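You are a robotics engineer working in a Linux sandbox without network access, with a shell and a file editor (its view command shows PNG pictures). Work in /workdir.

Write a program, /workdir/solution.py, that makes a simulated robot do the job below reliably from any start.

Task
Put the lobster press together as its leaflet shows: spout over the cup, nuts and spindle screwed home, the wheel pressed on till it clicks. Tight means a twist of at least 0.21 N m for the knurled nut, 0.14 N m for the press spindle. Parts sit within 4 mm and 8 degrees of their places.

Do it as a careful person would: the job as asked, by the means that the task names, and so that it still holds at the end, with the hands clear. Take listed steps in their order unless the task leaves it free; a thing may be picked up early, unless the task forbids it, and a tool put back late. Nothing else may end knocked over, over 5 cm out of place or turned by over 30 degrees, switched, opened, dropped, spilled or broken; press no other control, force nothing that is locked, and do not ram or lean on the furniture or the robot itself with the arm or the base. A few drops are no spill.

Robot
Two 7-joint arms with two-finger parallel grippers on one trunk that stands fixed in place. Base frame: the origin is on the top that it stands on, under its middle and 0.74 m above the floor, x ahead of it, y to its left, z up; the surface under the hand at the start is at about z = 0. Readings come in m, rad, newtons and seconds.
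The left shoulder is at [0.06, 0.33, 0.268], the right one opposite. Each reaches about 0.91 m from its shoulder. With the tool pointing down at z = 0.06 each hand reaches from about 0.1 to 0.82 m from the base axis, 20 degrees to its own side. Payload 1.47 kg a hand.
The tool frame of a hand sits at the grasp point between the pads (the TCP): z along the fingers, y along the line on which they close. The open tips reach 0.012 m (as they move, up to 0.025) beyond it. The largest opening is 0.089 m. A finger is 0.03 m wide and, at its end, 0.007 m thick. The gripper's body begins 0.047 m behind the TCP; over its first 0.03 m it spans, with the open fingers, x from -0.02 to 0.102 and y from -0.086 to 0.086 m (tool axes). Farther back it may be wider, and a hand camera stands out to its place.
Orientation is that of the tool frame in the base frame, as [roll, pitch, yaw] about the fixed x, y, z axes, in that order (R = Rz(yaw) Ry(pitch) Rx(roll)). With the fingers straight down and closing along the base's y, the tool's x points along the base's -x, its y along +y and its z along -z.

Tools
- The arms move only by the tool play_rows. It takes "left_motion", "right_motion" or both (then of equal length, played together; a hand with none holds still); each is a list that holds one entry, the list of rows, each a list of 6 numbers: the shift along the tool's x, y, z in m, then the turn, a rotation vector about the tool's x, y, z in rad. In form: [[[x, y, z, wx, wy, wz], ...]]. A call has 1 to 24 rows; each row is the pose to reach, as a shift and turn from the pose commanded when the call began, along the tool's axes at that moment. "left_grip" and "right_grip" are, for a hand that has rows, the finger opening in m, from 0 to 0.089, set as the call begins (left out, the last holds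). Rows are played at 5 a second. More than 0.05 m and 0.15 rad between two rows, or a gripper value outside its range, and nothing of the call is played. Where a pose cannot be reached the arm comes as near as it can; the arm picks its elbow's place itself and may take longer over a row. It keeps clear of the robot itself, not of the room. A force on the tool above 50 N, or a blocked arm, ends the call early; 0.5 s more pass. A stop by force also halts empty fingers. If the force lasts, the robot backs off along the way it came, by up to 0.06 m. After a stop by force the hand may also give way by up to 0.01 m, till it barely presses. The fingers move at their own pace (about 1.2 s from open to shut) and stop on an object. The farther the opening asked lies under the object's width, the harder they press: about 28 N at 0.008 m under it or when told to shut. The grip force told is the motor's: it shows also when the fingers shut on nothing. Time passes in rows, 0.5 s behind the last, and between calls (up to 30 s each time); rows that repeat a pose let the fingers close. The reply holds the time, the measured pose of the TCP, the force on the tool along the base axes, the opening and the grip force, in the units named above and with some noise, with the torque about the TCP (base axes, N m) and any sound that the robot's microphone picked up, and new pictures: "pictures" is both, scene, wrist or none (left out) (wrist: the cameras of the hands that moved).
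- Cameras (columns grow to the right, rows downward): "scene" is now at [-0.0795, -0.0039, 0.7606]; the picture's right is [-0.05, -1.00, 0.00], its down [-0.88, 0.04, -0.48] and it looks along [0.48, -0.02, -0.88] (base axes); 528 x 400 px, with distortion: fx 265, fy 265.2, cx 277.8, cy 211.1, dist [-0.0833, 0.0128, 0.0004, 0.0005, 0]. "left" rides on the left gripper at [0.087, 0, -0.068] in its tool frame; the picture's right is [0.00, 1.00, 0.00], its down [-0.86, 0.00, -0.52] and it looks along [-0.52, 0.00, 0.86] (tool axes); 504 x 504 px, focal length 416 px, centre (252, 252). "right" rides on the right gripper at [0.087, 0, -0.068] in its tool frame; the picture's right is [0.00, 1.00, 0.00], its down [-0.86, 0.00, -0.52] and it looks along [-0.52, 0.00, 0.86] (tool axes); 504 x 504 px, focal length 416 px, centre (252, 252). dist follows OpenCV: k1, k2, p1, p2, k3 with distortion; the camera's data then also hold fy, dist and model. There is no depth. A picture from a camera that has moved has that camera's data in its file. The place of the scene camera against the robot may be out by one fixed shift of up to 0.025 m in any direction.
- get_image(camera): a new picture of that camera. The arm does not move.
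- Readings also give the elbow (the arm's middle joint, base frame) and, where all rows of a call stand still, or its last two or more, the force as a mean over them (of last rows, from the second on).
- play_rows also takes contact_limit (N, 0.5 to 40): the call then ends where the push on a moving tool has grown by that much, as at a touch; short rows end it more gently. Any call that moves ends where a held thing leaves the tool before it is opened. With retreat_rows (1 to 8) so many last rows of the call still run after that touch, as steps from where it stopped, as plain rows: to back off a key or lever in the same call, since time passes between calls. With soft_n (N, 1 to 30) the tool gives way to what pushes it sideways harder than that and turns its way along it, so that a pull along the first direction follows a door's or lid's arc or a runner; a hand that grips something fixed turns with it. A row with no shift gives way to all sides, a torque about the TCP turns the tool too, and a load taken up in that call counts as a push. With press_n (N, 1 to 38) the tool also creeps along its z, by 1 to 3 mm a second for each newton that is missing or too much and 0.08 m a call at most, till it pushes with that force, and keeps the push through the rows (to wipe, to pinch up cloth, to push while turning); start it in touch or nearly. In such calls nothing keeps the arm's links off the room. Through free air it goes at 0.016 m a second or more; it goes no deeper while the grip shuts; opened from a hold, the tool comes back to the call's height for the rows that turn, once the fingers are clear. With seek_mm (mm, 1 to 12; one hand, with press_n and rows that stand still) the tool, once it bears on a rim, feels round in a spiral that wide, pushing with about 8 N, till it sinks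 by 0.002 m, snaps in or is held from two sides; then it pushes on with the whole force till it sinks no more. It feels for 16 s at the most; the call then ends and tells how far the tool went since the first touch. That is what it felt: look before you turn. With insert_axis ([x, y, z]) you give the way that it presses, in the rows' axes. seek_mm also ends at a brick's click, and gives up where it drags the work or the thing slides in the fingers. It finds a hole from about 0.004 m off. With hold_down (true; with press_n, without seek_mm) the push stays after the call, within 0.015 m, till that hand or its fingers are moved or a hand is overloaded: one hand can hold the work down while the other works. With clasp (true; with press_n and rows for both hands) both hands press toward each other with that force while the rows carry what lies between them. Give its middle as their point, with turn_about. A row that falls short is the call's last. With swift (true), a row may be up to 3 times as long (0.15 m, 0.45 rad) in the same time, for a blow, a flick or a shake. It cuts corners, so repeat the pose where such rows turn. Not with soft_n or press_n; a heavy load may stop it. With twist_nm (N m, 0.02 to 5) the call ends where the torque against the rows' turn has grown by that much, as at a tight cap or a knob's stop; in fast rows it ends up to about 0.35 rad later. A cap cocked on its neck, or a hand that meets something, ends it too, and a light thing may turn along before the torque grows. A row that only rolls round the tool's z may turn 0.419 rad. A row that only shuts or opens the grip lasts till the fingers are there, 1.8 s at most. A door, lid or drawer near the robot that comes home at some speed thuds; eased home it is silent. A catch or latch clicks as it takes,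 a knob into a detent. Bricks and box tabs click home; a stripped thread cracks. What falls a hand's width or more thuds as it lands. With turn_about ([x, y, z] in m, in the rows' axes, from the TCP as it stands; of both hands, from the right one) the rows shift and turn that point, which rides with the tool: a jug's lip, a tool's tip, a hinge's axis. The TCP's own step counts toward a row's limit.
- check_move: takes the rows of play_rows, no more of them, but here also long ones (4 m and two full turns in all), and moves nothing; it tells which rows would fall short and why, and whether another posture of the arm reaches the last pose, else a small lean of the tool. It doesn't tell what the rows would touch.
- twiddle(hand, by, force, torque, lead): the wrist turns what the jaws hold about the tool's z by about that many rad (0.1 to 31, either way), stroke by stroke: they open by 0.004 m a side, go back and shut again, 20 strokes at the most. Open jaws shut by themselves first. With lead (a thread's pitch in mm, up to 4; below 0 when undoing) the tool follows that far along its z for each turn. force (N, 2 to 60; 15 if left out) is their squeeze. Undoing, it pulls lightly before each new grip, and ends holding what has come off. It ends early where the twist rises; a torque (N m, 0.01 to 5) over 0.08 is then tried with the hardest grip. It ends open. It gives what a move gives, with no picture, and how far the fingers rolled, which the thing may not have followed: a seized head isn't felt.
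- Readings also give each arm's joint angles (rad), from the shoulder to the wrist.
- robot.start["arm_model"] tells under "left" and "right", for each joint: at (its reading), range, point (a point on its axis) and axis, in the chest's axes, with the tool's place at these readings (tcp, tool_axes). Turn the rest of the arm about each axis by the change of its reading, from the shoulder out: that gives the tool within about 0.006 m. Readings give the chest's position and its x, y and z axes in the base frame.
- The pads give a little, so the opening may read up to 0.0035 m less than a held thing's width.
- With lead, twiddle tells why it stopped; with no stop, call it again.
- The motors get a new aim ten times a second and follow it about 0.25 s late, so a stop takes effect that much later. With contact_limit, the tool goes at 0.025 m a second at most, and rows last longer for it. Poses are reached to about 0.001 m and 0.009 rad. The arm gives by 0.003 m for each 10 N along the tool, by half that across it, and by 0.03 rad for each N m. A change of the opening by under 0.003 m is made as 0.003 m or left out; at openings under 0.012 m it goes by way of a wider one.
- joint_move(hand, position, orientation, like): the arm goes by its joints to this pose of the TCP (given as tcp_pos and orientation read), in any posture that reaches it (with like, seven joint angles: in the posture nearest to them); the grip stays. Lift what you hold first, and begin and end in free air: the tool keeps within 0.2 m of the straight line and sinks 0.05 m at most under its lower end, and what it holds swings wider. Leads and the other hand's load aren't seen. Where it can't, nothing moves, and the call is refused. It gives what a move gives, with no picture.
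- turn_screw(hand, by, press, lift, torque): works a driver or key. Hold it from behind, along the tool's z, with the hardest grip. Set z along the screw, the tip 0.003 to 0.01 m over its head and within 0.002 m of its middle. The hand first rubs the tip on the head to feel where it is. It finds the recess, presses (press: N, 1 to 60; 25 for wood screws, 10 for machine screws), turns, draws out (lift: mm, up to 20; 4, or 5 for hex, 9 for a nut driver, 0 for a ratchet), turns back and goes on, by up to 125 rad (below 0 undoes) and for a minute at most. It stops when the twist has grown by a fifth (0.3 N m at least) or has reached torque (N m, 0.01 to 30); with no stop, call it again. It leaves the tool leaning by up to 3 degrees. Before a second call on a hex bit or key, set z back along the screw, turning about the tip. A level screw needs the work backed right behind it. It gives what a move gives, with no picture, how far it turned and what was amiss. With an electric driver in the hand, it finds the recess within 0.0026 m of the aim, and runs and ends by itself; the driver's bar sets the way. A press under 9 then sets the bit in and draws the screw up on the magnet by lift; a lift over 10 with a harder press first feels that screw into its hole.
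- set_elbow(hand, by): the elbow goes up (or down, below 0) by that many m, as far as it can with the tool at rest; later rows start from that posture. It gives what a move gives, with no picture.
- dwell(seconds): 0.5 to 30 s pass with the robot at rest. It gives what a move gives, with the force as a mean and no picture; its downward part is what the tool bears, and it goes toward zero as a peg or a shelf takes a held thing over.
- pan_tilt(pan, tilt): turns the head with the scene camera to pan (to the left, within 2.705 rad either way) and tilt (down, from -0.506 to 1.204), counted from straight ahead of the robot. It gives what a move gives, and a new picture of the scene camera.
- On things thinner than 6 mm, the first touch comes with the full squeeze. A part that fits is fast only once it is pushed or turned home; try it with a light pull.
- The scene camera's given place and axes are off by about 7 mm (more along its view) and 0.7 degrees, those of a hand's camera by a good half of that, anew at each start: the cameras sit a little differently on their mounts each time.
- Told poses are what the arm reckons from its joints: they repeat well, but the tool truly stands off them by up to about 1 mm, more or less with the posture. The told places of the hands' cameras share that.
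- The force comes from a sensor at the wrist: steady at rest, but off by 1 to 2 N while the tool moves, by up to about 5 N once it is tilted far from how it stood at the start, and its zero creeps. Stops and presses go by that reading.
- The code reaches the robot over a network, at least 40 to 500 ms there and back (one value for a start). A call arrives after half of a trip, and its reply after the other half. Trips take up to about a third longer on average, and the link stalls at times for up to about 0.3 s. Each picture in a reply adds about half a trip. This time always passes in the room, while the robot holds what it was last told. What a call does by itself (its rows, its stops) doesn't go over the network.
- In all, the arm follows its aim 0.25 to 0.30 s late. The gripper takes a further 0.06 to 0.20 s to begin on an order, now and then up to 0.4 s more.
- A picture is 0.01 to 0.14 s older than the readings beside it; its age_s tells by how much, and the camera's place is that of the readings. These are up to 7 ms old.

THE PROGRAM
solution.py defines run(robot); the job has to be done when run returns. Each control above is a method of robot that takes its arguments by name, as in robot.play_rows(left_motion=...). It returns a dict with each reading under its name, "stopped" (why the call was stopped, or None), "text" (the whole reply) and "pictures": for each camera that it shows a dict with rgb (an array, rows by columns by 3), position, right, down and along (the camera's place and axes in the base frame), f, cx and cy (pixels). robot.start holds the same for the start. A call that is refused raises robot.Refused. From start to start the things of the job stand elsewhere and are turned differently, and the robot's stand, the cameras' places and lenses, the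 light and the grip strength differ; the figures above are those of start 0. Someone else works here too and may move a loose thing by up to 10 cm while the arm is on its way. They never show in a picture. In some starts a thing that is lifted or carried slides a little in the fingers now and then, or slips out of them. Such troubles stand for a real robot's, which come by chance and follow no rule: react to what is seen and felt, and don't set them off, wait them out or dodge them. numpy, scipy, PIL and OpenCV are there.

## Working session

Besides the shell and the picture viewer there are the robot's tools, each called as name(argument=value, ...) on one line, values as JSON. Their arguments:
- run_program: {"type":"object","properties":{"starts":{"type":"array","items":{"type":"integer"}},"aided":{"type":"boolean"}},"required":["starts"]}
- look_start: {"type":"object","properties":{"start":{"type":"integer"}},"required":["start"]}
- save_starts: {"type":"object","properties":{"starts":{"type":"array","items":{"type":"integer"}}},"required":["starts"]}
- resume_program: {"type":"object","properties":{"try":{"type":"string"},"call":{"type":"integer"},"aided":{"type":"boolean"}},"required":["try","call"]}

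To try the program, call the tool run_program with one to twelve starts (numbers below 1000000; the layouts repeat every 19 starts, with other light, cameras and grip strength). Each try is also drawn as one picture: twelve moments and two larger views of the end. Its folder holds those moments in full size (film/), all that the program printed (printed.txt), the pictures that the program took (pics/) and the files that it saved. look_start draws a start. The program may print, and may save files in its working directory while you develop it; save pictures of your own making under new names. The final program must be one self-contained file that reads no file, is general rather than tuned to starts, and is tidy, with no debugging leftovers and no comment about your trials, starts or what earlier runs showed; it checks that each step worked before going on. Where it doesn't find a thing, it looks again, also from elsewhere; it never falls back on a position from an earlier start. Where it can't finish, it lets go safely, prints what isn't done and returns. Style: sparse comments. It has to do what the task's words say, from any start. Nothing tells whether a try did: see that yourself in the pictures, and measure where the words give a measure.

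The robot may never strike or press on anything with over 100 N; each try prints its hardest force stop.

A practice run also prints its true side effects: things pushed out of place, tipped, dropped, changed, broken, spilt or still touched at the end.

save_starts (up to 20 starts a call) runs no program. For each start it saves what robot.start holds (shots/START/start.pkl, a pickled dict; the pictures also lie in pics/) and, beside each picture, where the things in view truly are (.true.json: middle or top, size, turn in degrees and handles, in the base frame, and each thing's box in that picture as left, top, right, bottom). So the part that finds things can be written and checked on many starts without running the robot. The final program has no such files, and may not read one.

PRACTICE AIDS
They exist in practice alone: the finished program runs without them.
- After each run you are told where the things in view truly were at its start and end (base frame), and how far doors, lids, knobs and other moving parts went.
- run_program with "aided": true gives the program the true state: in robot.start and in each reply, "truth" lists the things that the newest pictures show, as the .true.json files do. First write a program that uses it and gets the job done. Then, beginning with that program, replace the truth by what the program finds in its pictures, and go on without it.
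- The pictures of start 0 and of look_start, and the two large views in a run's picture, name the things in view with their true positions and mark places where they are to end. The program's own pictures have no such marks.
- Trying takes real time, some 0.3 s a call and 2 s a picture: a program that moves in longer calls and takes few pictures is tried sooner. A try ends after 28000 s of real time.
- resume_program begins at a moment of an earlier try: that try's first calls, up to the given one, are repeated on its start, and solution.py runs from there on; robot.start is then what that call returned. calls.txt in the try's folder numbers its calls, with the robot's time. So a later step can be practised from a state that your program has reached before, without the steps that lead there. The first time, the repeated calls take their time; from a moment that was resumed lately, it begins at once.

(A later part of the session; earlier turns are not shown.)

```bash
cd /workdir && cat src/a_util.py src/b_shape.py src/b_tparts.py && cat tmp/t28.py
```

```text
"""Assembles the lobster press with two arms, guided by the hand cameras and by touch."""
import copy
import itertools
import math
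from contextlib import contextmanager, suppress
from functools import cache, cached_property

import cv2
import numpy as np
from scipy.spatial.distance import cdist
from scipy.spatial.transform import Rotation

HANDS = ("left", "right")
UP = np.array([0.0, 0.0, 1.0])
DOWN = np.diag([-1.0, 1.0, -1.0])
MM = 0.001


def vec(*values):
    return np.array(values, float)


def norm(v):
    return np.linalg.norm(v, axis=-1)


def unit(v):
    return v / np.maximum(norm(v)[..., None], 1e-12)


def rot(w):
    return Rotation.from_rotvec(w).as_matrix()


def rotvec(R):
    return Rotation.from_matrix(R).as_rotvec()


def yaw_rot(a):
    return rot(UP * a)


def heading(a):
    return vec(math.cos(a), math.sin(a), 0.0)


def wrap(a):
    return (a + math.pi) % math.tau - math.pi


def angle(a, b):
    return math.atan2(norm(np.cross(a, b)), a @ b)


def swing(a, b):
    """The smallest rotation that takes direction a to direction b."""
    axis = np.cross(a, b)
    if norm(axis) < 1e-9:
        axis = np.cross(a, [0.6, 0.8, 0.0] if abs(a[2]) > 0.5 else UP)
    return rot(unit(axis) * angle(a, b))


class Pose:
    def __init__(self, p=(0, 0, 0), R=np.eye(3)):
        self.p, self.R = np.array(p, float), np.array(R, float)

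    def __matmul__(self, other):
        return Pose(self.p + self.R @ other.p, self.R @ other.R)

    def __call__(self, points):
        return np.asarray(points) @ self.R.T + self.p

    def local(self, points):
        return (np.asarray(points) - self.p) @ self.R

    def inv(self):
        return Pose(-self.p @ self.R, self.R.T)

    def shifted(self, d):
        return Pose(self.p + d, self.R)

    def raised(self, dz):
        return self.shifted(UP * dz)

    def turned(self, R, about=None):
        about = self.p if about is None else about
        return Pose(about + R @ (self.p - about), R @ self.R)

    def toward(self, other, s):
        return Pose(self.p + s * (other.p - self.p), rot(s * rotvec(other.R @ self.R.T)) @ self.R)

    def gap_to(self, other):
        return norm(other.p - self.p), norm(rotvec(other.R @ self.R.T))

    @property
    def axis(self):
        return self.R[:, 2]

    @property
    def yaw(self):
        return math.atan2(self.R[1, 0], self.R[0, 0])


def tool_down(yaw, lean=0.0):
    """Fingers down with the camera facing along yaw; lean swings the tips toward that heading."""
    return yaw_rot(yaw) @ rot([0, -lean, 0]) @ DOWN


# ---------------------------------------------------------------- shapes (given in mm)

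def spaced(points, step):
    """Evenly spread points on a polyline, and its direction at each."""
    points = np.asarray(points, float)
    along = np.r_[0, np.cumsum(norm(np.diff(points, axis=0)))]
    count = max(2, round(along[-1] / step))
    s = (np.arange(count) + 0.5) * along[-1] / count
    piece = np.searchsorted(along, s) - 1
    direction = unit(points[piece + 1] - points[piece])
    return points[piece] + direction * (s - along[piece])[:, None], direction


def hoop(radius, z, x=0.0, y=0.0):
    a = np.linspace(0, math.tau, 121)
    return np.c_[x + radius * np.cos(a), y + radius * np.sin(a), np.full_like(a, z)]


class Lathe:
    """A body of revolution, from its outline as (radius, height), counterclockwise."""
    CELL = 0.25 * MM

    def __init__(self, outline, at=(0, 0, 0), stuff="steel", hole=False):
        self.outline, self.at = np.array(outline, float) * MM, np.array(at, float) * MM
        self.stuff, self.hole = stuff, hole
        self.low = vec(0, self.outline[:, 1].min() - 4 * MM)
        self.high = self.outline.max(0) + 4 * MM

    @cached_property
    def table(self):
        grid = np.stack(np.meshgrid(*(np.arange(a, b + self.CELL, self.CELL)
                                      for a, b in zip(self.low, self.high)), indexing="ij"), -1)
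        nearest, inside = np.full(grid.shape[:2], 9.0), np.zeros(grid.shape[:2], bool)
        for a, b in zip(self.outline, np.roll(self.outline, -1, 0)):
            if a[0] or b[0]:
                s = np.clip((grid - a) @ (b - a) / ((b - a) @ (b - a)), 0, 1)
                nearest = np.minimum(nearest, norm(grid - a - s[..., None] * (b - a)))
            if a[1] != b[1]:
                s = (grid[..., 1] + 1e-7 - a[1]) / (b[1] - a[1])
                inside ^= (s >= 0) & (s < 1) & (grid[..., 0] < a[0] + s * (b[0] - a[0]))
        return np.where(inside, -nearest, nearest)

    def distance(self, points):
        d = points - self.at
        r, z = np.hypot(d[..., 0], d[..., 1]), d[..., 2]
        rc, zc = np.minimum(r, self.high[0]), np.clip(z, self.low[1], self.high[1])
        near = self.table[(rc / self.CELL + 0.5).astype(int), ((zc - self.low[1]) / self.CELL + 0.5).astype(int)]
        return np.where((r > rc) | (z != zc), np.hypot(near, np.hypot(r - rc, z - zc)), near)

    def flanks(self):
        for a, b in zip(self.outline, np.roll(self.outline, -1, 0)):
            if a[0] or b[0]:
                yield a, b

    def contour(self, eye, step):
        eye = eye - self.at
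        reach, bearing = math.hypot(eye[0], eye[1]), math.atan2(eye[1], eye[0])
        for a, b in self.flanks():
            dr, dz = b - a
            if dz < step * 0.8 or reach < 1e-6 or self.hole:
                continue
            c = (a[0] + dr * (eye[2] - a[1]) / dz) / reach
            if abs(c) < 0.97:
                for sign in (-1, 1):
                    out = heading(bearing + sign * math.acos(c))
                    yield spaced([self.at + out * r + UP * z for r, z in (a, b)], step)

    def skin(self, step):
        for a, b in self.flanks():
            for r, z in np.linspace(a, b, 2 + int(norm(b - a) / step))[:-1]:
                yield spaced(hoop(max(r, 1e-4), z), step)[0] + self.at


class Tube:
    hole = False

    def __init__(self, line, radius, stuff="steel"):
        self.line, self.radius, self.stuff = np.array(line, float) * MM, radius * MM, stuff

    def distance(self, points):
        nearest = 9.0
        for a, b in zip(self.line, self.line[1:]):
            s = np.clip((points - a) @ (b - a) / ((b - a) @ (b - a)), 0, 1)
            nearest = np.minimum(nearest, norm(points - a - s[..., None] * (b - a)))
        return nearest - self.radius

    def contour(self, eye, step):
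        middle, along = spaced(self.line, step)
        aside = unit(np.cross(along, eye - middle)) * self.radius
        return (middle + aside, along), (middle - aside, along)

    def skin(self, step):
        middle, along = spaced(self.line, step)
        aside = unit(np.cross(along, UP + 0.01))
        return [middle + self.radius * d for d in (aside, -aside, np.cross(aside, along), np.cross(along, aside))]


class Torus(Tube):
    def __init__(self, major, z, radius, stuff):
        super().__init__(hoop(major, z), radius, stuff)
        self.major, self.z = major * MM, z * MM

    def distance(self, points):
        return np.hypot(norm(points[..., :2]) - self.major, points[..., 2] - self.z) - self.radius


class Block:
    hole = False

    def __init__(self, low, high, stuff="steel", frame=Pose(), rounding=0.0):
        self.low, self.high = np.array(low, float) * MM, np.array(high, float) * MM
        self.stuff, self.frame, self.rounding = stuff, frame, rounding * MM

    def distance(self, points):
        d = np.abs(self.frame.local(points) - (self.low + self.high) / 2) - (self.high - self.low) / 2 + self.rounding
        return norm(np.maximum(d, 0)) + np.minimum(d.max(-1), 0) - self.rounding

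    def corners(self):
        return self.frame([np.where([i & 1, i & 2, i & 4], self.high - self.rounding, self.low + self.rounding)
                           for i in range(8)])

    def lines(self):
        c = self.corners() / MM
        return [c[[i, i | bit]] for i in range(8) for bit in (1, 2, 4) if not i & bit]

    def contour(self, eye, step):
        for line in self.lines() if self.rounding else ():
            for points, along in Tube(line, self.rounding / MM).contour(eye, step):
                if self.distance(points[len(points) // 2]) > -1e-6:
                    yield points, along

    def skin(self, step):
        grid = np.stack(np.meshgrid(*(np.linspace(a, b, 2 + int((b - a) / step))
                                      for a, b in zip(self.low, self.high))), -1).reshape(-1, 3)
        return [self.frame(grid[(np.isclose(grid, self.low) | np.isclose(grid, self.high)).any(1)])]


class Shape:
    """Solids with the sharp edges that show on them. Turning it by `period` about z changes nothing;
    tipped about x by any of `tips` (degrees) it also lies still. `telltale` picks the edges that must show."""

    def __init__(self, name, solids, lines, period=0.0, step=2.0, tips=(), telltale=None):
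        self.name, self.solids, self.period, self.step = name, solids, period, step * MM
        self.tips, self.telltale = tips, telltale
        self.lines = [np.array(line, float) * MM for line in lines]
        self.creases = [spaced(line, self.step) for line in self.lines]
        self.skins = [np.vstack(list(s.skin(2.5 * self.step))) for s in solids if not s.hole]
        self.skin = np.vstack(self.skins)
        thin = slice(None, None, max(1, len(self.skin) // 160))
        self.dots = self.skin[thin]
        self.stuffs = np.repeat([s.stuff for s in solids if not s.hole], [len(s) for s in self.skins])[thin]
        self.middle = (self.skin.min(0) + self.skin.max(0)) / 2
        if period < 4:
            self.middle[:2] = 0
        self.size = norm(self.skin - self.middle).max()
        self.sketches = {}

    def distance(self, points):
        d = np.min([s.distance(points) for s in self.solids if not s.hole], 0)
        for s in self.solids:
            if s.hole:
                d = np.maximum(d, -s.distance(points))
        return d

    def resting(self, tip, yaw):
        """The pose in which it lies on a level top, its middle over the origin."""
        R = yaw_rot(yaw) @ rot([math.radians(tip), 0, 0])
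        return Pose(-R @ self.middle * [1, 1, 0] - UP * (self.skin @ R[2]).min(), R)

    def rests(self, tips, fineness):
        """Resting poses, turned in steps that move no point by more than `fineness`."""
        poses = []
        for tip in tips:
            period = self.period if tip % 180 == 0 or self.period == math.pi else math.tau
            count = max(1, math.ceil(period * self.size / fineness))
            poses += [self.resting(tip, period * i / count) for i in range(count)]
        return poses

    def hides(self, points, eye):
        """Which points this shape covers, seen from the eye (all in its own frame)."""
        way = unit(eye - points)
        near = np.einsum("ij,ij->i", self.middle - points, way)
        half = np.sqrt(np.maximum(self.size ** 2 - norm(self.middle - points) ** 2 + near ** 2, 0))
        first, last = np.maximum(near - half, 0), np.minimum(near + half, norm(eye - points))
        hidden = np.zeros(len(points), bool)
        open_ = np.flatnonzero(last > first)
        t = first[open_] + 0.8 * MM
        for _ in range(30):
            if not len(open_):
                break
            d = self.distance(points[open_] + t[:, None] * way[open_])
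            hidden[open_[d < -0.3 * MM]] = True
            t = t + np.maximum(d, 1.5 * MM)
            keep = (d >= -0.3 * MM) & (t < last[open_])
            open_, t = open_[keep], t[keep]
        return hidden

    def edges(self, eye):
        """Visible edge points and their directions, in the shape's own frame."""
        pieces = self.creases + [piece for s in self.solids for piece in s.contour(eye, self.step)]
        points, along = (np.vstack(x) for x in zip(*pieces))
        seen = ~self.hides(points, eye)
        return points[seen], along[seen]

    def sketch(self, eye):
        """A few of the edges seen from about this direction."""
        key = tuple(np.round(7 * unit(eye - self.middle)).astype(int))
        if key not in self.sketches:
            points, along = self.edges(self.middle + max(0.4, 3.5 * self.size) * unit(vec(*key) + 0.01))
            some = np.linspace(0, len(points) - 1, min(len(points), 72)).astype(int)
            self.sketches[key] = points[some], along[some]
        return self.sketches[key]


class Thing:
    def __init__(self, shape, pose, score=0.0):
        self.shape, self.pose, self.score = shape, pose, score
        self.close_views = []

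    @property
    def middle(self):
        return self.pose(self.shape.middle)

    @property
    def dots(self):
        return self.pose(self.shape.dots)

    @property
    def tilt(self):
        return angle(self.pose.axis, UP)

    def distance(self, points):
        return self.shape.distance(self.pose.local(points))

    def hides(self, points, eye):
        return self.shape.hides(self.pose.local(points), self.pose.local(eye))



# ---------------------------------------------------------------- the press (sizes in mm)

def rings(*pairs, x=0.0, y=0.0):
    return [hoop(r, z, x, y) for r, z in pairs]


def vessel(name, foot, rim, height, stuff, step, spout=()):
    inner, floor = rim - 2.45, (foot - 2.35, 3.8)
    body = Lathe([(0, 0), (foot - 1.6, 0), (foot, 1.6), (rim, height), (inner, height), floor, (0, floor[1])], stuff=stuff)
    edges = rings((rim, height), (inner, height), (foot, 1.6), floor)
    return Shape(name, [body, *spout], edges, math.tau if spout else 0.0, step, (89, 180))


def make_base():
    solids, lines = [Block((-117.5, -107.5, 0), (61.5, 107.5, 19.9), "dark", rounding=3.6)], []
    for inner, outer, x in ((47.15, 51, 0), (21.4, 25.2, -82)):
        solids.append(Lathe([(inner, 20), (outer, 20), (outer, 25.35), (inner, 25.35)], (x, 0, 0), "brass"))
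        lines += rings((inner, 25.35), (outer, 25.35), x=x)
    for side in (-1, 1):
        solids.append(Lathe([(0, 20), (4.75, 20), (4.75, 166.8), (3.8, 167.8), (0, 167.8)], (0, 80 * side, 0)))
        lines += rings((4, 167.8), y=80 * side) + rings((5.6, 20.3), x=-98, y=88 * side)
    return Shape("base", solids, lines, math.tau, 3)


def make_board():
    plate = Block((-109.5, -114.5, 0), (109.5, 114.5, 8), "wood")
    holder = Lathe([(6.5, 8), (12.5, 8), (12.5, 37), (6.5, 37)], (22, 80, 0), "wood")
    pegs = [Lathe([(0, 8), (4.5, 8), (4.5, 24), (0, 24)], (80, y, 0), "wood") for y in (20, 80)]
    return Shape("board", [plate, holder, *pegs], plate.lines() + rings((6.5, 37), (12.5, 37), x=22, y=80), math.tau, 4)


def make_leaflet():
    sheet = Block((0, -210, 0), (1, 210, 297), "paper", Pose(R=rot([0, 0.468, 0])))
    flap = Block((0, -210, 0), (193, 210, 1), "paper")
    return Shape("leaflet", [sheet, flap], [sheet.lines()[i] for i in (1, 2, 6, 9)], math.tau, 8)


def make_bridge():
    bar = Block((-97.6, -14.7, 0), (97.6, 14.7, 17.7))
    holes = (-80, 5.85), (0, 6.75), (80, 5.85)
    bores = [Lathe([(0, -2), (r, -2), (r, 20), (0, 20)], (x, 0, 0), hole=True) for x, r in holes]
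    lines = bar.lines() + [line for x, r in holes for line in rings((r, 17.7), (r, 0), x=x)]
    return Shape("bridge", [bar, *bores], lines, math.pi, 2.5, (90,), lambda points: np.abs(points[:, 1]) < 0.014)


def make_wheel():
    hub = Lathe([(0, 0), (11.9, 0), (11.9, 22), (6, 27), (0, 27)], stuff="brass")
    spokes = [Tube([heading(a) * r + UP * 8.8 for r in (12, 39.5)], 2.5, "brass") for a in np.arange(6) * math.pi / 3]
    rim = Torus(43.9, 8.8, 4.7, "dark")
    return Shape("wheel", [rim, hub, *spokes], rings((11.9, 22), (11.9, 0)), math.pi / 3, 2.5, (160,))


BASE, BOARD, LEAFLET, BRIDGE, WHEEL = make_base(), make_board(), make_leaflet(), make_bridge(), make_wheel()
CUP = vessel("cup", 20.05, 21.3, 30.8, "steel", 2)
POT = vessel("pot", 45.85, 45.85, 65.7, "steel", 3, [Tube([(46, 0, 41.7), (62, 0, 46), (74, 0, 41)], 3.5)])
POT_BODY = vessel("pot", 45.85, 45.85, 65.7, "steel", 3)
BASKET = vessel("basket", 41, 41, 81.8, "copper", 3)
RAM = Shape("ram", [Lathe([(0, 0), (35.3, 0), (36.3, 1), (36.3, 6), (8.9, 10), (8.9, 79), (14, 79), (14, 95.7),
                           (12.5, 97.2), (0, 97.2)])],
            rings((36.3, 0.7), (36.3, 6), (14, 79), (12.5, 97.2)), step=2.5, tips=(104, 180))
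FOOT = Shape("foot", [Lathe([(6.5, 0), (15, 0), (15.8, 1), (15.8, 17), (15, 18), (6.6, 18), (5.6, 17), (5.6, 1)],
                            stuff="brass")],
             rings((15, 18), (6.6, 18), (15.8, 17), (15.8, 1), (15, 0), (6.6, 0)), step=1.5, tips=(90,))
COLUMN = Shape("column", [Lathe([(6.6, 0), (11.5, 0), (11.5, 6), (10.5, 7), (10.5, 93), (11.5, 94), (11.5, 99.8),
                                 (6.6, 99.8), (5.5, 98.6), (5.5, 1.2)])],
               rings((11.5, 0), (11.5, 99.8), (6.6, 0), (6.6, 99.8), (5.5, 98.6), (5.5, 1.2)), tips=(90,))
NUT = Shape("nut", [Lathe([(5.2, 0), (11.2, 0), (14.4, 2.9), (14.4, 16), (9.5, 20), (5, 24), (0, 25), (0, 14), (5.2, 14)],
                          stuff="brass")], rings((14.4, 2.9), (14.4, 16), (5.2, 0)), step=1.5, tips=(90, 140),
            telltale=lambda points: (norm(points[:, :2]) < 0.006) & (points[:, 2] < 0.001))
SPINDLE = Shape("spindle", [Lathe([(0, 0), (4.2, 0), (5.9, 3), (5.9, 28.2), (0, 28.2)]),
                            Lathe([(0, 28.2), (13.7, 28.2), (13.7, 42.4), (0, 42.4)], stuff="brass"),
                            Lathe([(0, 42.4), (4.85, 42.4), (4.85, 56.7), (3.7, 57.7), (0, 57.7)])],
                rings((4.2, 0), (13.7, 28.2), (13.7, 42.4), (3.7, 57.7)), step=1.5, tips=(74, 90, 122, 180))
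KIT = {BASKET: 1, WHEEL: 1, POT: 1, BRIDGE: 1, RAM: 1, COLUMN: 2, SPINDLE: 1, FOOT: 2, NUT: 2, CUP: 1}
import sys; sys.argv=sys.argv[:1]
exec(open('tmp/v.py').read())
import re
D=[]
for d in sorted(glob.glob('runs/02[134]_*')):
    L=open(d+'/log.txt').read(); m=re.findall(r'== pot.*\n(?:  swing.*\n)*   confirm.* (\d+)\n   confirm.* (\d+)\n    gripped.*\n(?:  swing.*\n)*(?:   inhand.* (\d+)\n)+.*\n.*\n   inspect.* (\d+)\n',L)
    if m: D.append((d[5:],*map(int,m[-1])))
def tpot(v):
    t=next(t for t in v.truth if t['name']=='juice pot'); return from_truth(t)
if __name__=='__main__':
  ims=[]
  for run,*ns in D:
    out=[]
    for n in ns:
        v=getview(run,n); T=tpot(v)
        body=fit([v],POT_BODY,T.pose,vec(.002,.002,.001,.005,.005,.001),4)
        res=[]
        turned=[body.pose@Pose(R=yaw_rot(a)) for a in np.radians(np.arange(-12,12.1,1))]
        tr=[Trace(v,POT,p,2,keep=lambda p:p[:,0]>0.048) for p in turned]; s=np.array([t.weight@(t.support(p)-0.3) for t,p in zip(tr,turned)])
        f=fit([v],POT,body.pose,LYING_STILL,3)
        out.append(f'{s.argmax()-12:3d} ({s.max():4.1f}/{len(tr[12].points):2d}) {math.degrees(wrap(f.pose.yaw-T.pose.yaw)):5.1f}')
        if run in('024_start8','024_start10','024_start6'):
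            c=Thing(Shape('s',[Tube([(46,0,41.7),(74,0,41)],12)],[],math.tau),body.pose); ims.append(overlay(v,[Thing(POT,body.pose)],crop=c,size=300))
    print(run.ljust(12),' | '.join(out))
  montage(ims,4)
```

```bash
cd /workdir && cat src/c_vision.py src/e_world.py
```

```text
# ---------------------------------------------------------------- pictures

def tip_depth(gap):
    """How far the fingertips stand out beyond the tool point at this opening."""
    return float(np.interp(gap, [0, 0.02, 0.032, 0.05, 0.07, 0.089], [24.5, 25, 24.7, 22.6, 18.6, 12.1])) * MM


def finger_blocks(gap):
    half, tip = gap / 2 / MM, tip_depth(gap) / MM
    sizes = [((-15, half, tip - 42), (15.5, half + 7.8, tip)),
             ((-8, half + 6, tip - 45), (8, half + 13, tip - 10)),
             ((-15, half + 2, tip - 75), (15, half + 21, tip - 39)),
             ((-8, half + 15, tip - 80), (8, half + 45, tip - 46))]
    return [Block(low, high, frame=Pose(R=np.diag([1.0, side, 1.0]))) for side in (-1, 1) for low, high in sizes]


def told_pose(picture):
    return Pose(picture["position"], np.array([picture[k] for k in ("right", "down", "along")]).T)


def sample(image, uv):
    uv = uv.astype(np.float32)
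    return cv2.remap(image, uv[..., 0], uv[..., 1], cv2.INTER_CUBIC, borderMode=cv2.BORDER_REPLICATE)


class View:
    """A picture with its camera's pose, its edge field and its colour classes."""

    def __init__(self, picture, pose):
        self.rgb, self.f, self.pose = np.ascontiguousarray(picture["rgb"]), picture["f"], pose
        self.centre = vec(picture["cx"], picture["cy"]) - 0.5
        self.frame = np.ones(self.rgb.shape[:2], np.uint8)
        if "dist" in picture:
            self.straighten(picture)
        self.frame[:3] = self.frame[-3:] = self.frame[:, :3] = self.frame[:, -3:] = 0
        self.free, self.vote_maps, self.tool, self.gap = self.frame, {}, None, None
        self.analyse()

    def mount_on(self, tool, mount, gap):
        self.tool, self.gap, self.pose, self.free = tool, gap, tool @ mount, self.frame.copy()
        for block in finger_blocks(gap):
            self.blank(tool(block.corners()), 3)

    def straighten(self, picture):
        lens = np.array([[self.f, 0, self.centre[0]], [0, picture.get("fy", self.f), self.centre[1]], [0, 0, 1]])
        self.f, self.centre = self.f * 1.4, self.centre * 1.5
        plain = np.array([[self.f, 0, self.centre[0]], [0, self.f, self.centre[1]], [0, 0, 1]])
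        size = tuple(int(1.5 * n) for n in self.rgb.shape[1::-1])
        maps = cv2.initUndistortRectifyMap(lens, np.array(picture["dist"], float), None, plain, size, cv2.CV_32FC1)
        self.rgb = cv2.remap(self.rgb, *maps, cv2.INTER_CUBIC, borderMode=cv2.BORDER_REPLICATE)
        self.frame = cv2.remap(self.frame, *maps, cv2.INTER_NEAREST)

    def blank(self, points, margin):
        """Leaves out the part of the picture that a convex body covers."""
        ahead = points[self.pose.local(points)[:, 2] > 0.02]
        if len(ahead) > 2:
            hull = cv2.convexHull(self.project(ahead).round().astype(np.int32))
            cv2.fillConvexPoly(self.free, hull, 0)
            cv2.polylines(self.free, [hull], True, 0, 2 * margin)

    def analyse(self):
        image = cv2.GaussianBlur(self.rgb.astype(np.float32), (0, 0), 0.8)
        light = image.mean(2)
        plain = (np.ptp(image, axis=2) < 0.22 * light) & (light > 50) & (light < 235)
        if plain.sum() > 500:
            white = np.median(image[plain] / light[plain, None], 0)
            image = image / white
        red, green, blue = image.transpose(2, 0, 1)
        self.field = np.zeros(light.shape + (2,), np.float32)
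        for layer in (light, 0.5 * (red + green) - blue, red - green):
            layer = layer - 0.7 * cv2.GaussianBlur(layer, (0, 0), 4)
            gx, gy = (cv2.Scharr(layer, cv2.CV_32F, *d, scale=1 / 32) for d in ((1, 0), (0, 1)))
            self.field += np.dstack([gx * gx - gy * gy, 2 * gx * gy])
        self.field /= (cv2.GaussianBlur(light, (0, 0), 10)[..., None] + 60) ** 2
        self.grain = max(0.006, 2.6 * math.sqrt(np.percentile(norm(self.field)[self.free > 0], 35)))
        self.yellow, self.red = np.log((green + 8) / (blue + 8)), np.log((red + 8) / (green + 8))

    def votes(self, slack):
        """For eight edge directions, how much each pixel speaks for such an edge within `slack` pixels."""
        if slack not in self.vote_maps:
            energy = norm(self.field)
            ridge = energy >= 0.75 * cv2.dilate(energy, np.ones((3, 3)))
            disc = cv2.getStructuringElement(cv2.MORPH_ELLIPSE, (2 * slack + 1,) * 2)
            maps = []
            for a in np.arange(8) * math.pi / 4:
                agreement = np.maximum(self.field @ np.float32([math.cos(a), math.sin(a)]) / (energy + 1e-12), 0)
                near = cv2.dilate(ridge * agreement ** 3 * energy / (energy + np.float32(self.grain ** 2)), disc)
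                near = cv2.GaussianBlur(near, (0, 0), 0.5 * slack)
                maps.append(near - 0.12 - 0.6 * cv2.blur(near, (41, 41)))
            self.vote_maps[slack] = np.array(maps, np.float32)
        return self.vote_maps[slack]

    def project(self, points):
        d = self.pose.local(points)
        return self.centre + self.f * d[..., :2] / np.maximum(d[..., 2:], 0.01)

    def ray(self, uv):
        uv = (np.asarray(uv, float) - self.centre) / self.f
        return np.concatenate([uv, np.ones_like(uv[..., :1])], -1) @ self.pose.R.T

    def at_height(self, uv, z):
        way = self.ray(uv)
        return self.pose.p + way * ((z - self.pose.p[2]) / np.minimum(way[..., 2:], -0.05))

    def shows(self, points):
        u, v = np.moveaxis(self.project(points).round().astype(int), -1, 0)
        rows, columns = self.free.shape
        return self.free[np.clip(v, 0, rows - 1), np.clip(u, 0, columns - 1)] > 0


class Trace:
    """A shape's visible edges in one view, with the picture's edges that lie across each."""

    def __init__(self, view, shape, pose, width, others=(), keep=None):
        points, along = shape.edges(pose.local(view.pose.p))
        if keep is not None:
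            points, along = points[keep(points)], along[keep(points)]
        self.view, self.total = view, len(points)
        seen = view.shows(pose(points))
        for other in others:
            seen[seen] = ~other.hides(pose(points[seen]), view.pose.p)
        self.points, along = points[seen], along[seen]
        self.uv = view.project(pose(self.points))
        tangent = view.project(pose(self.points + along * 1e-4)) - self.uv
        self.weight = np.minimum(norm(tangent) / 1e-4 * shape.step / 3, 1.0)
        tangent = unit(tangent)
        self.normal = tangent[:, ::-1] * [-1, 1]
        s = np.arange(-width - 0.5, width + 0.6, 0.5)
        self.offset = self.strength = np.zeros((0, len(s) - 2))
        if not seen.any():
            return
        across = self.uv[:, None] + s[:, None] * self.normal[:, None]
        field = sum(sample(view.field, across + t * tangent[:, None]) for t in (-1.2, 0, 1.2)) / 3
        nx, ny = self.normal.T
        energy = np.maximum(field[..., 0] * (nx * nx - ny * ny)[:, None] + field[..., 1] * (2 * nx * ny)[:, None], 0)
        before, here, after = energy[:, :-2], energy[:, 1:-1], energy[:, 2:]
        peak = (here > before) & (here >= after)
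        self.offset = s[1:-1] + 0.25 * peak * (before - after) / np.minimum(before - 2 * here + after, -1e-12)
        halo = 0.2 * (cv2.dilate(here, np.ones((1, 17))) - here)
        self.strength = peak * here / (here + halo + view.grain ** 2)

    def shift(self, pose):
        return np.einsum("ij,ij->i", self.view.project(pose(self.points)) - self.uv, self.normal)

    def pull(self, shift, spread):
        """How far each edge point should move, and how much that counts."""
        d = self.offset - shift[:, None]
        w = self.strength ** 2 * np.exp(-0.5 * (d / spread) ** 2)
        total = w.sum(1) + 1e-9
        return (w * d).sum(1) / total, self.weight * total / (total + 0.25)

    def support(self, pose):
        d = self.offset - self.shift(pose)[:, None]
        return (self.strength * np.exp(-0.5 * (d / 0.9) ** 2)).max(1, initial=0)


def nudged(pose, about, x):
    """The pose moved by x[:3] and turned by x[3:] about a point."""
    return pose.turned(rot(x[3:]), about).shifted(x[:3])


def settle(traces, slopes, start, spreads):
    """Robust least squares for unknowns with a unit prior, given how each trace shifts with them."""
    x = start.copy()
    for spread in spreads:
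        H, g = np.eye(len(x)), -x
        for trace, J in zip(traces, slopes):
            d, w = trace.pull(J @ (x - start), spread)
            w = w * 0.25 / spread ** 2
            H, g = H + (J.T * w) @ J, g + J.T @ (w * d)
        x = x + np.linalg.solve(H, g)
    return x


def fit(views, shape, pose, loose, width=5.0, others=(), frame=np.eye(3), keep=None, about=None):
    """Lays a shape on the edges in the views; `loose` is the expected error in the frame's six directions."""
    about = pose(shape.middle) if about is None else about
    basis = np.kron(np.eye(2), frame) * loose
    x = np.zeros(6)
    for spreads in ([0.6 * width, 0.45 * width, 0.3 * width], [0.35 * width, 1.5, 1.2], [1.0, 0.8, 0.8]):
        now = nudged(pose, about, basis @ x)
        traces = [Trace(v, shape, now, math.ceil(2.2 * spreads[0] + 1), others, keep) for v in views]
        probes = [nudged(pose, about, basis @ (x + 0.01 * e)) for e in np.eye(6)]
        slopes = [np.stack([t.shift(p) for p in probes], 1) / 0.01 for t in traces]
        x = settle(traces, slopes, x, np.repeat(spreads, 2))
    thing = Thing(shape, nudged(pose, about, basis @ x))
    weights, supports = np.array([(t.weight.sum(), t.weight @ t.support(thing.pose)) for t in traces]).T
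    thing.score, thing.scores = supports.sum() / (weights.sum() + 2), supports / (weights + 2)
    thing.evidence = (supports - 0.45 * weights).sum()
    if shape.telltale:
        marks = np.concatenate([t.support(thing.pose)[shape.telltale(t.points)] for t in traces])
        if len(marks) > 5:
            thing.score = min(thing.score, 0.15 + marks.sum() / (len(marks) + 2))
    thing.seen = sum(len(t.points) for t in traces) / max(1, sum(t.total for t in traces))
    return thing


def scan(view, votes, pose, edges, shifts):
    """For each shift of the posed edges, how much the votes speak for them."""
    points, along = edges
    _, rows, columns = votes.shape
    tangent = view.project(pose(points + 1e-3 * along)) - view.project(pose(points))
    weight = np.minimum(norm(tangent) / (norm(tangent).max() * 0.7), 1).astype(np.float32)
    layer = np.round(np.arctan2(tangent[:, 0], -tangent[:, 1]) * 8 / math.pi).astype(np.int32) % 8
    x, y, z = (shifts @ view.pose.R).astype(np.float32).T[:, :, None] + view.pose.local(pose(points)).astype(np.float32).T[:, None]
    scale = view.f / np.maximum(z, 0.01)
    u = np.clip(x * scale + float(view.centre[0] + 0.5), 0, columns - 1).astype(np.int32)
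    v = np.clip(y * scale + float(view.centre[1] + 0.5), 0, rows - 1).astype(np.int32)
    return votes.ravel()[(layer * rows + v) * columns + u] @ weight / weight.sum()


def sweep(view, shape, rests, centre, reach, free, slack=2, count=3, floor=None):
    """Slides a shape over the bench in each resting pose; gives the poses with the most edges behind them."""
    votes = view.votes(slack) * free
    cell = 1.1 * slack * norm(view.pose.p - centre) / view.f
    side = min(40, math.ceil(2 * reach / cell))
    spread = (np.arange(side) - (side - 1) / 2) * cell
    square = np.stack(np.meshgrid(spread, spread, [0.0]), -1).reshape(-1, 3)
    tiles = math.ceil(2 * reach / (side * cell) - 0.01)
    found = []
    for i in np.ndindex(tiles, tiles):
        middle = centre * [1, 1, 0] + vec(*(np.array(i) - (tiles - 1) / 2), 0) * side * cell
        tile = square + UP * (floor(middle + square)[:, None] if floor else 0)
        tile = tile[~np.isnan(tile[:, 2])]
        if not view.shows(middle + tile + rests[0](shape.middle)).any():
            continue
        for rest in rests:
            pose = rest.shifted(middle)
            score = scan(view, votes, pose, shape.sketch(pose.local(view.pose.p)), tile)
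            for _ in range(2):
                best = score.argmax()
                found.append((float(score[best]), pose, tile[best]))
                score[norm(tile - tile[best]) < 0.015] = -1
    kept = []
    for score, pose, shift in sorted(found, key=lambda f: -f[0]):
        thing = Thing(shape, pose.shifted(shift), score)
        if all(norm(thing.middle - k.middle) > 0.015 for k in kept):
            kept.append(thing)
        if len(kept) == count:
            break
    return kept


# ---------------------------------------------------------------- what is where

CAMERA = vec(0.087, 0, -0.068)
MAST = Thing(Shape("mast", [Lathe([(0, 0), (57, 0), (57, 100), (0, 100)]), Block((-100, -26, 75), (86, 26, 125)),
                            Tube([(0, 0, 110), (-100, 0, 560), (-100, 0, 760)], 40)], [], math.tau, 8), Pose())
# The room as seen from the press, which is fixed to the bench: side wall, back wall, end of the bench.
SIDE_WALL, BACK_WALL, BENCH_END = -0.595, 0.36, 0.62
BENCH_FRONT = -0.08


class Balls:
    def __init__(self, centres, radii):
        self.centres, self.radii = centres, radii

    def __add__(self, other):
        return Balls(np.concatenate([self.centres, other.centres], -2), np.r_[self.radii, other.radii])

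    def at(self, *poses):
        return Balls(np.array([pose(self.centres) for pose in poses]), self.radii)

    def on(self, p, R):
        return Balls(self.centres @ R.transpose(0, 2, 1) + p[:, None], self.radii)

    def distance(self, points):
        apart = cdist(points.reshape(-1, 3), self.centres.reshape(-1, 3)) - self.radii
        return apart.min(1).reshape(points.shape[:-1])

    def lowest(self):
        return (self.centres[..., 2] - self.radii).min(-1)

    def hides(self, points, eye):
        way, offsets = points - eye, self.centres.reshape(-1, 3) - eye
        s = np.clip(way @ offsets.T / (norm(way) ** 2)[:, None], 0, 1)
        return (norm(s[..., None] * way[:, None] - offsets) < self.radii).any(1)


def gripper_balls(gap, fingers=True):
    half, tip = gap / 2 / MM, tip_depth(gap) / MM
    out, back = (np.interp(gap, [0, 0.032, 0.089], v) for v in ([54, 68, 88], [-40, -47, -68]))
    side = [(0, out - 10, back - 3, 14), (0, (out + 30) / 2, (back - 93) / 2, 14), (5, 11, -69, 23), (5, 32, -69, 23),
            (3, 22, -100, 35), (0, 17, -130, 40), (-44, 9, -96, 19), (-44, 9, -112, 19), (0, 12, -172, 44)]
    side += [(x, half + 12, tip - 48, 12) for x in (-5, 5)] + [(0, (half + out) / 2, (tip + back - 51) / 2, 13)]
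    if fingers:
        side += [(x, half + 3.25, tip - z, 3.3) for x in (-12.7, -6.3, 0, 6.3, 12.7) for z in (3.3, 9, 16, 24, 33)]
        side += [(x, half + 7.5, tip - z, 6) for x in (-3, 3) for z in (17, 28, 39)]
    side = np.array(side)
    balls = np.vstack([side, side * [1, -1, 1, 1], [(94, 0, -83, 24), (68, 0, -101, 11), (52, 0, -112, 11)]]) * MM
    return Balls(balls[:, :3], balls[:, 3])


class World:
    def __init__(self):
        self.base = self.board = self.leaflet = None
        self.loose, self.placed = [], []
        self.doubt = 0.03

    def things(self, but=None):
        known = [MAST, self.base, self.board, self.leaflet, *self.placed, *self.loose]
        return [t for t in known if t is not None and t is not but]

    def missing(self, shape):
        return KIT[shape] - sum(t.shape is shape for t in self.loose + self.placed)

    def walls(self, points):
        x, y, z = np.moveaxis(self.base.pose.local(points), -1, 0)
        beyond = np.maximum(np.maximum(BENCH_END - y, z - 0.3), 0.14 - points[..., 0])
        return np.minimum(np.minimum(y - SIDE_WALL, BACK_WALL - x), beyond)

    def floor(self, points):
        """The height of the top under each point; NaN off the bench."""
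        height = np.zeros(len(points))
        for thing in (self.board, self.base):
            if thing is not None:
                plate = thing.shape.solids[0]
                height[plate.distance(thing.pose.local(points * [1, 1, 0] + 0.005 * UP)) < 0] = plate.high[2]
        y = self.base.pose.local(points)[:, 1]
        return np.where((self.walls(points) > 0.01) & (y < BENCH_END) & (points[:, 0] > BENCH_FRONT), height, np.nan)

    def clearance(self, balls, but=None):
        """How far each set of balls stays from everything except the table top, up to 4 cm."""
        points, radii = balls.centres, np.broadcast_to(balls.radii, balls.centres.shape[:-1])
        room = np.minimum(self.walls(points) - 0.012 - self.doubt - radii, 0.04)
        for thing in self.things(but):
            near = norm(points - thing.middle) < thing.shape.size + radii + 0.04
            if near.any():
                spare = 0.006 if thing.shape is LEAFLET else 0.0
                room[near] = np.minimum(room[near], thing.distance(points[near]) - radii[near] - spare)
        return room.min(-1)
```

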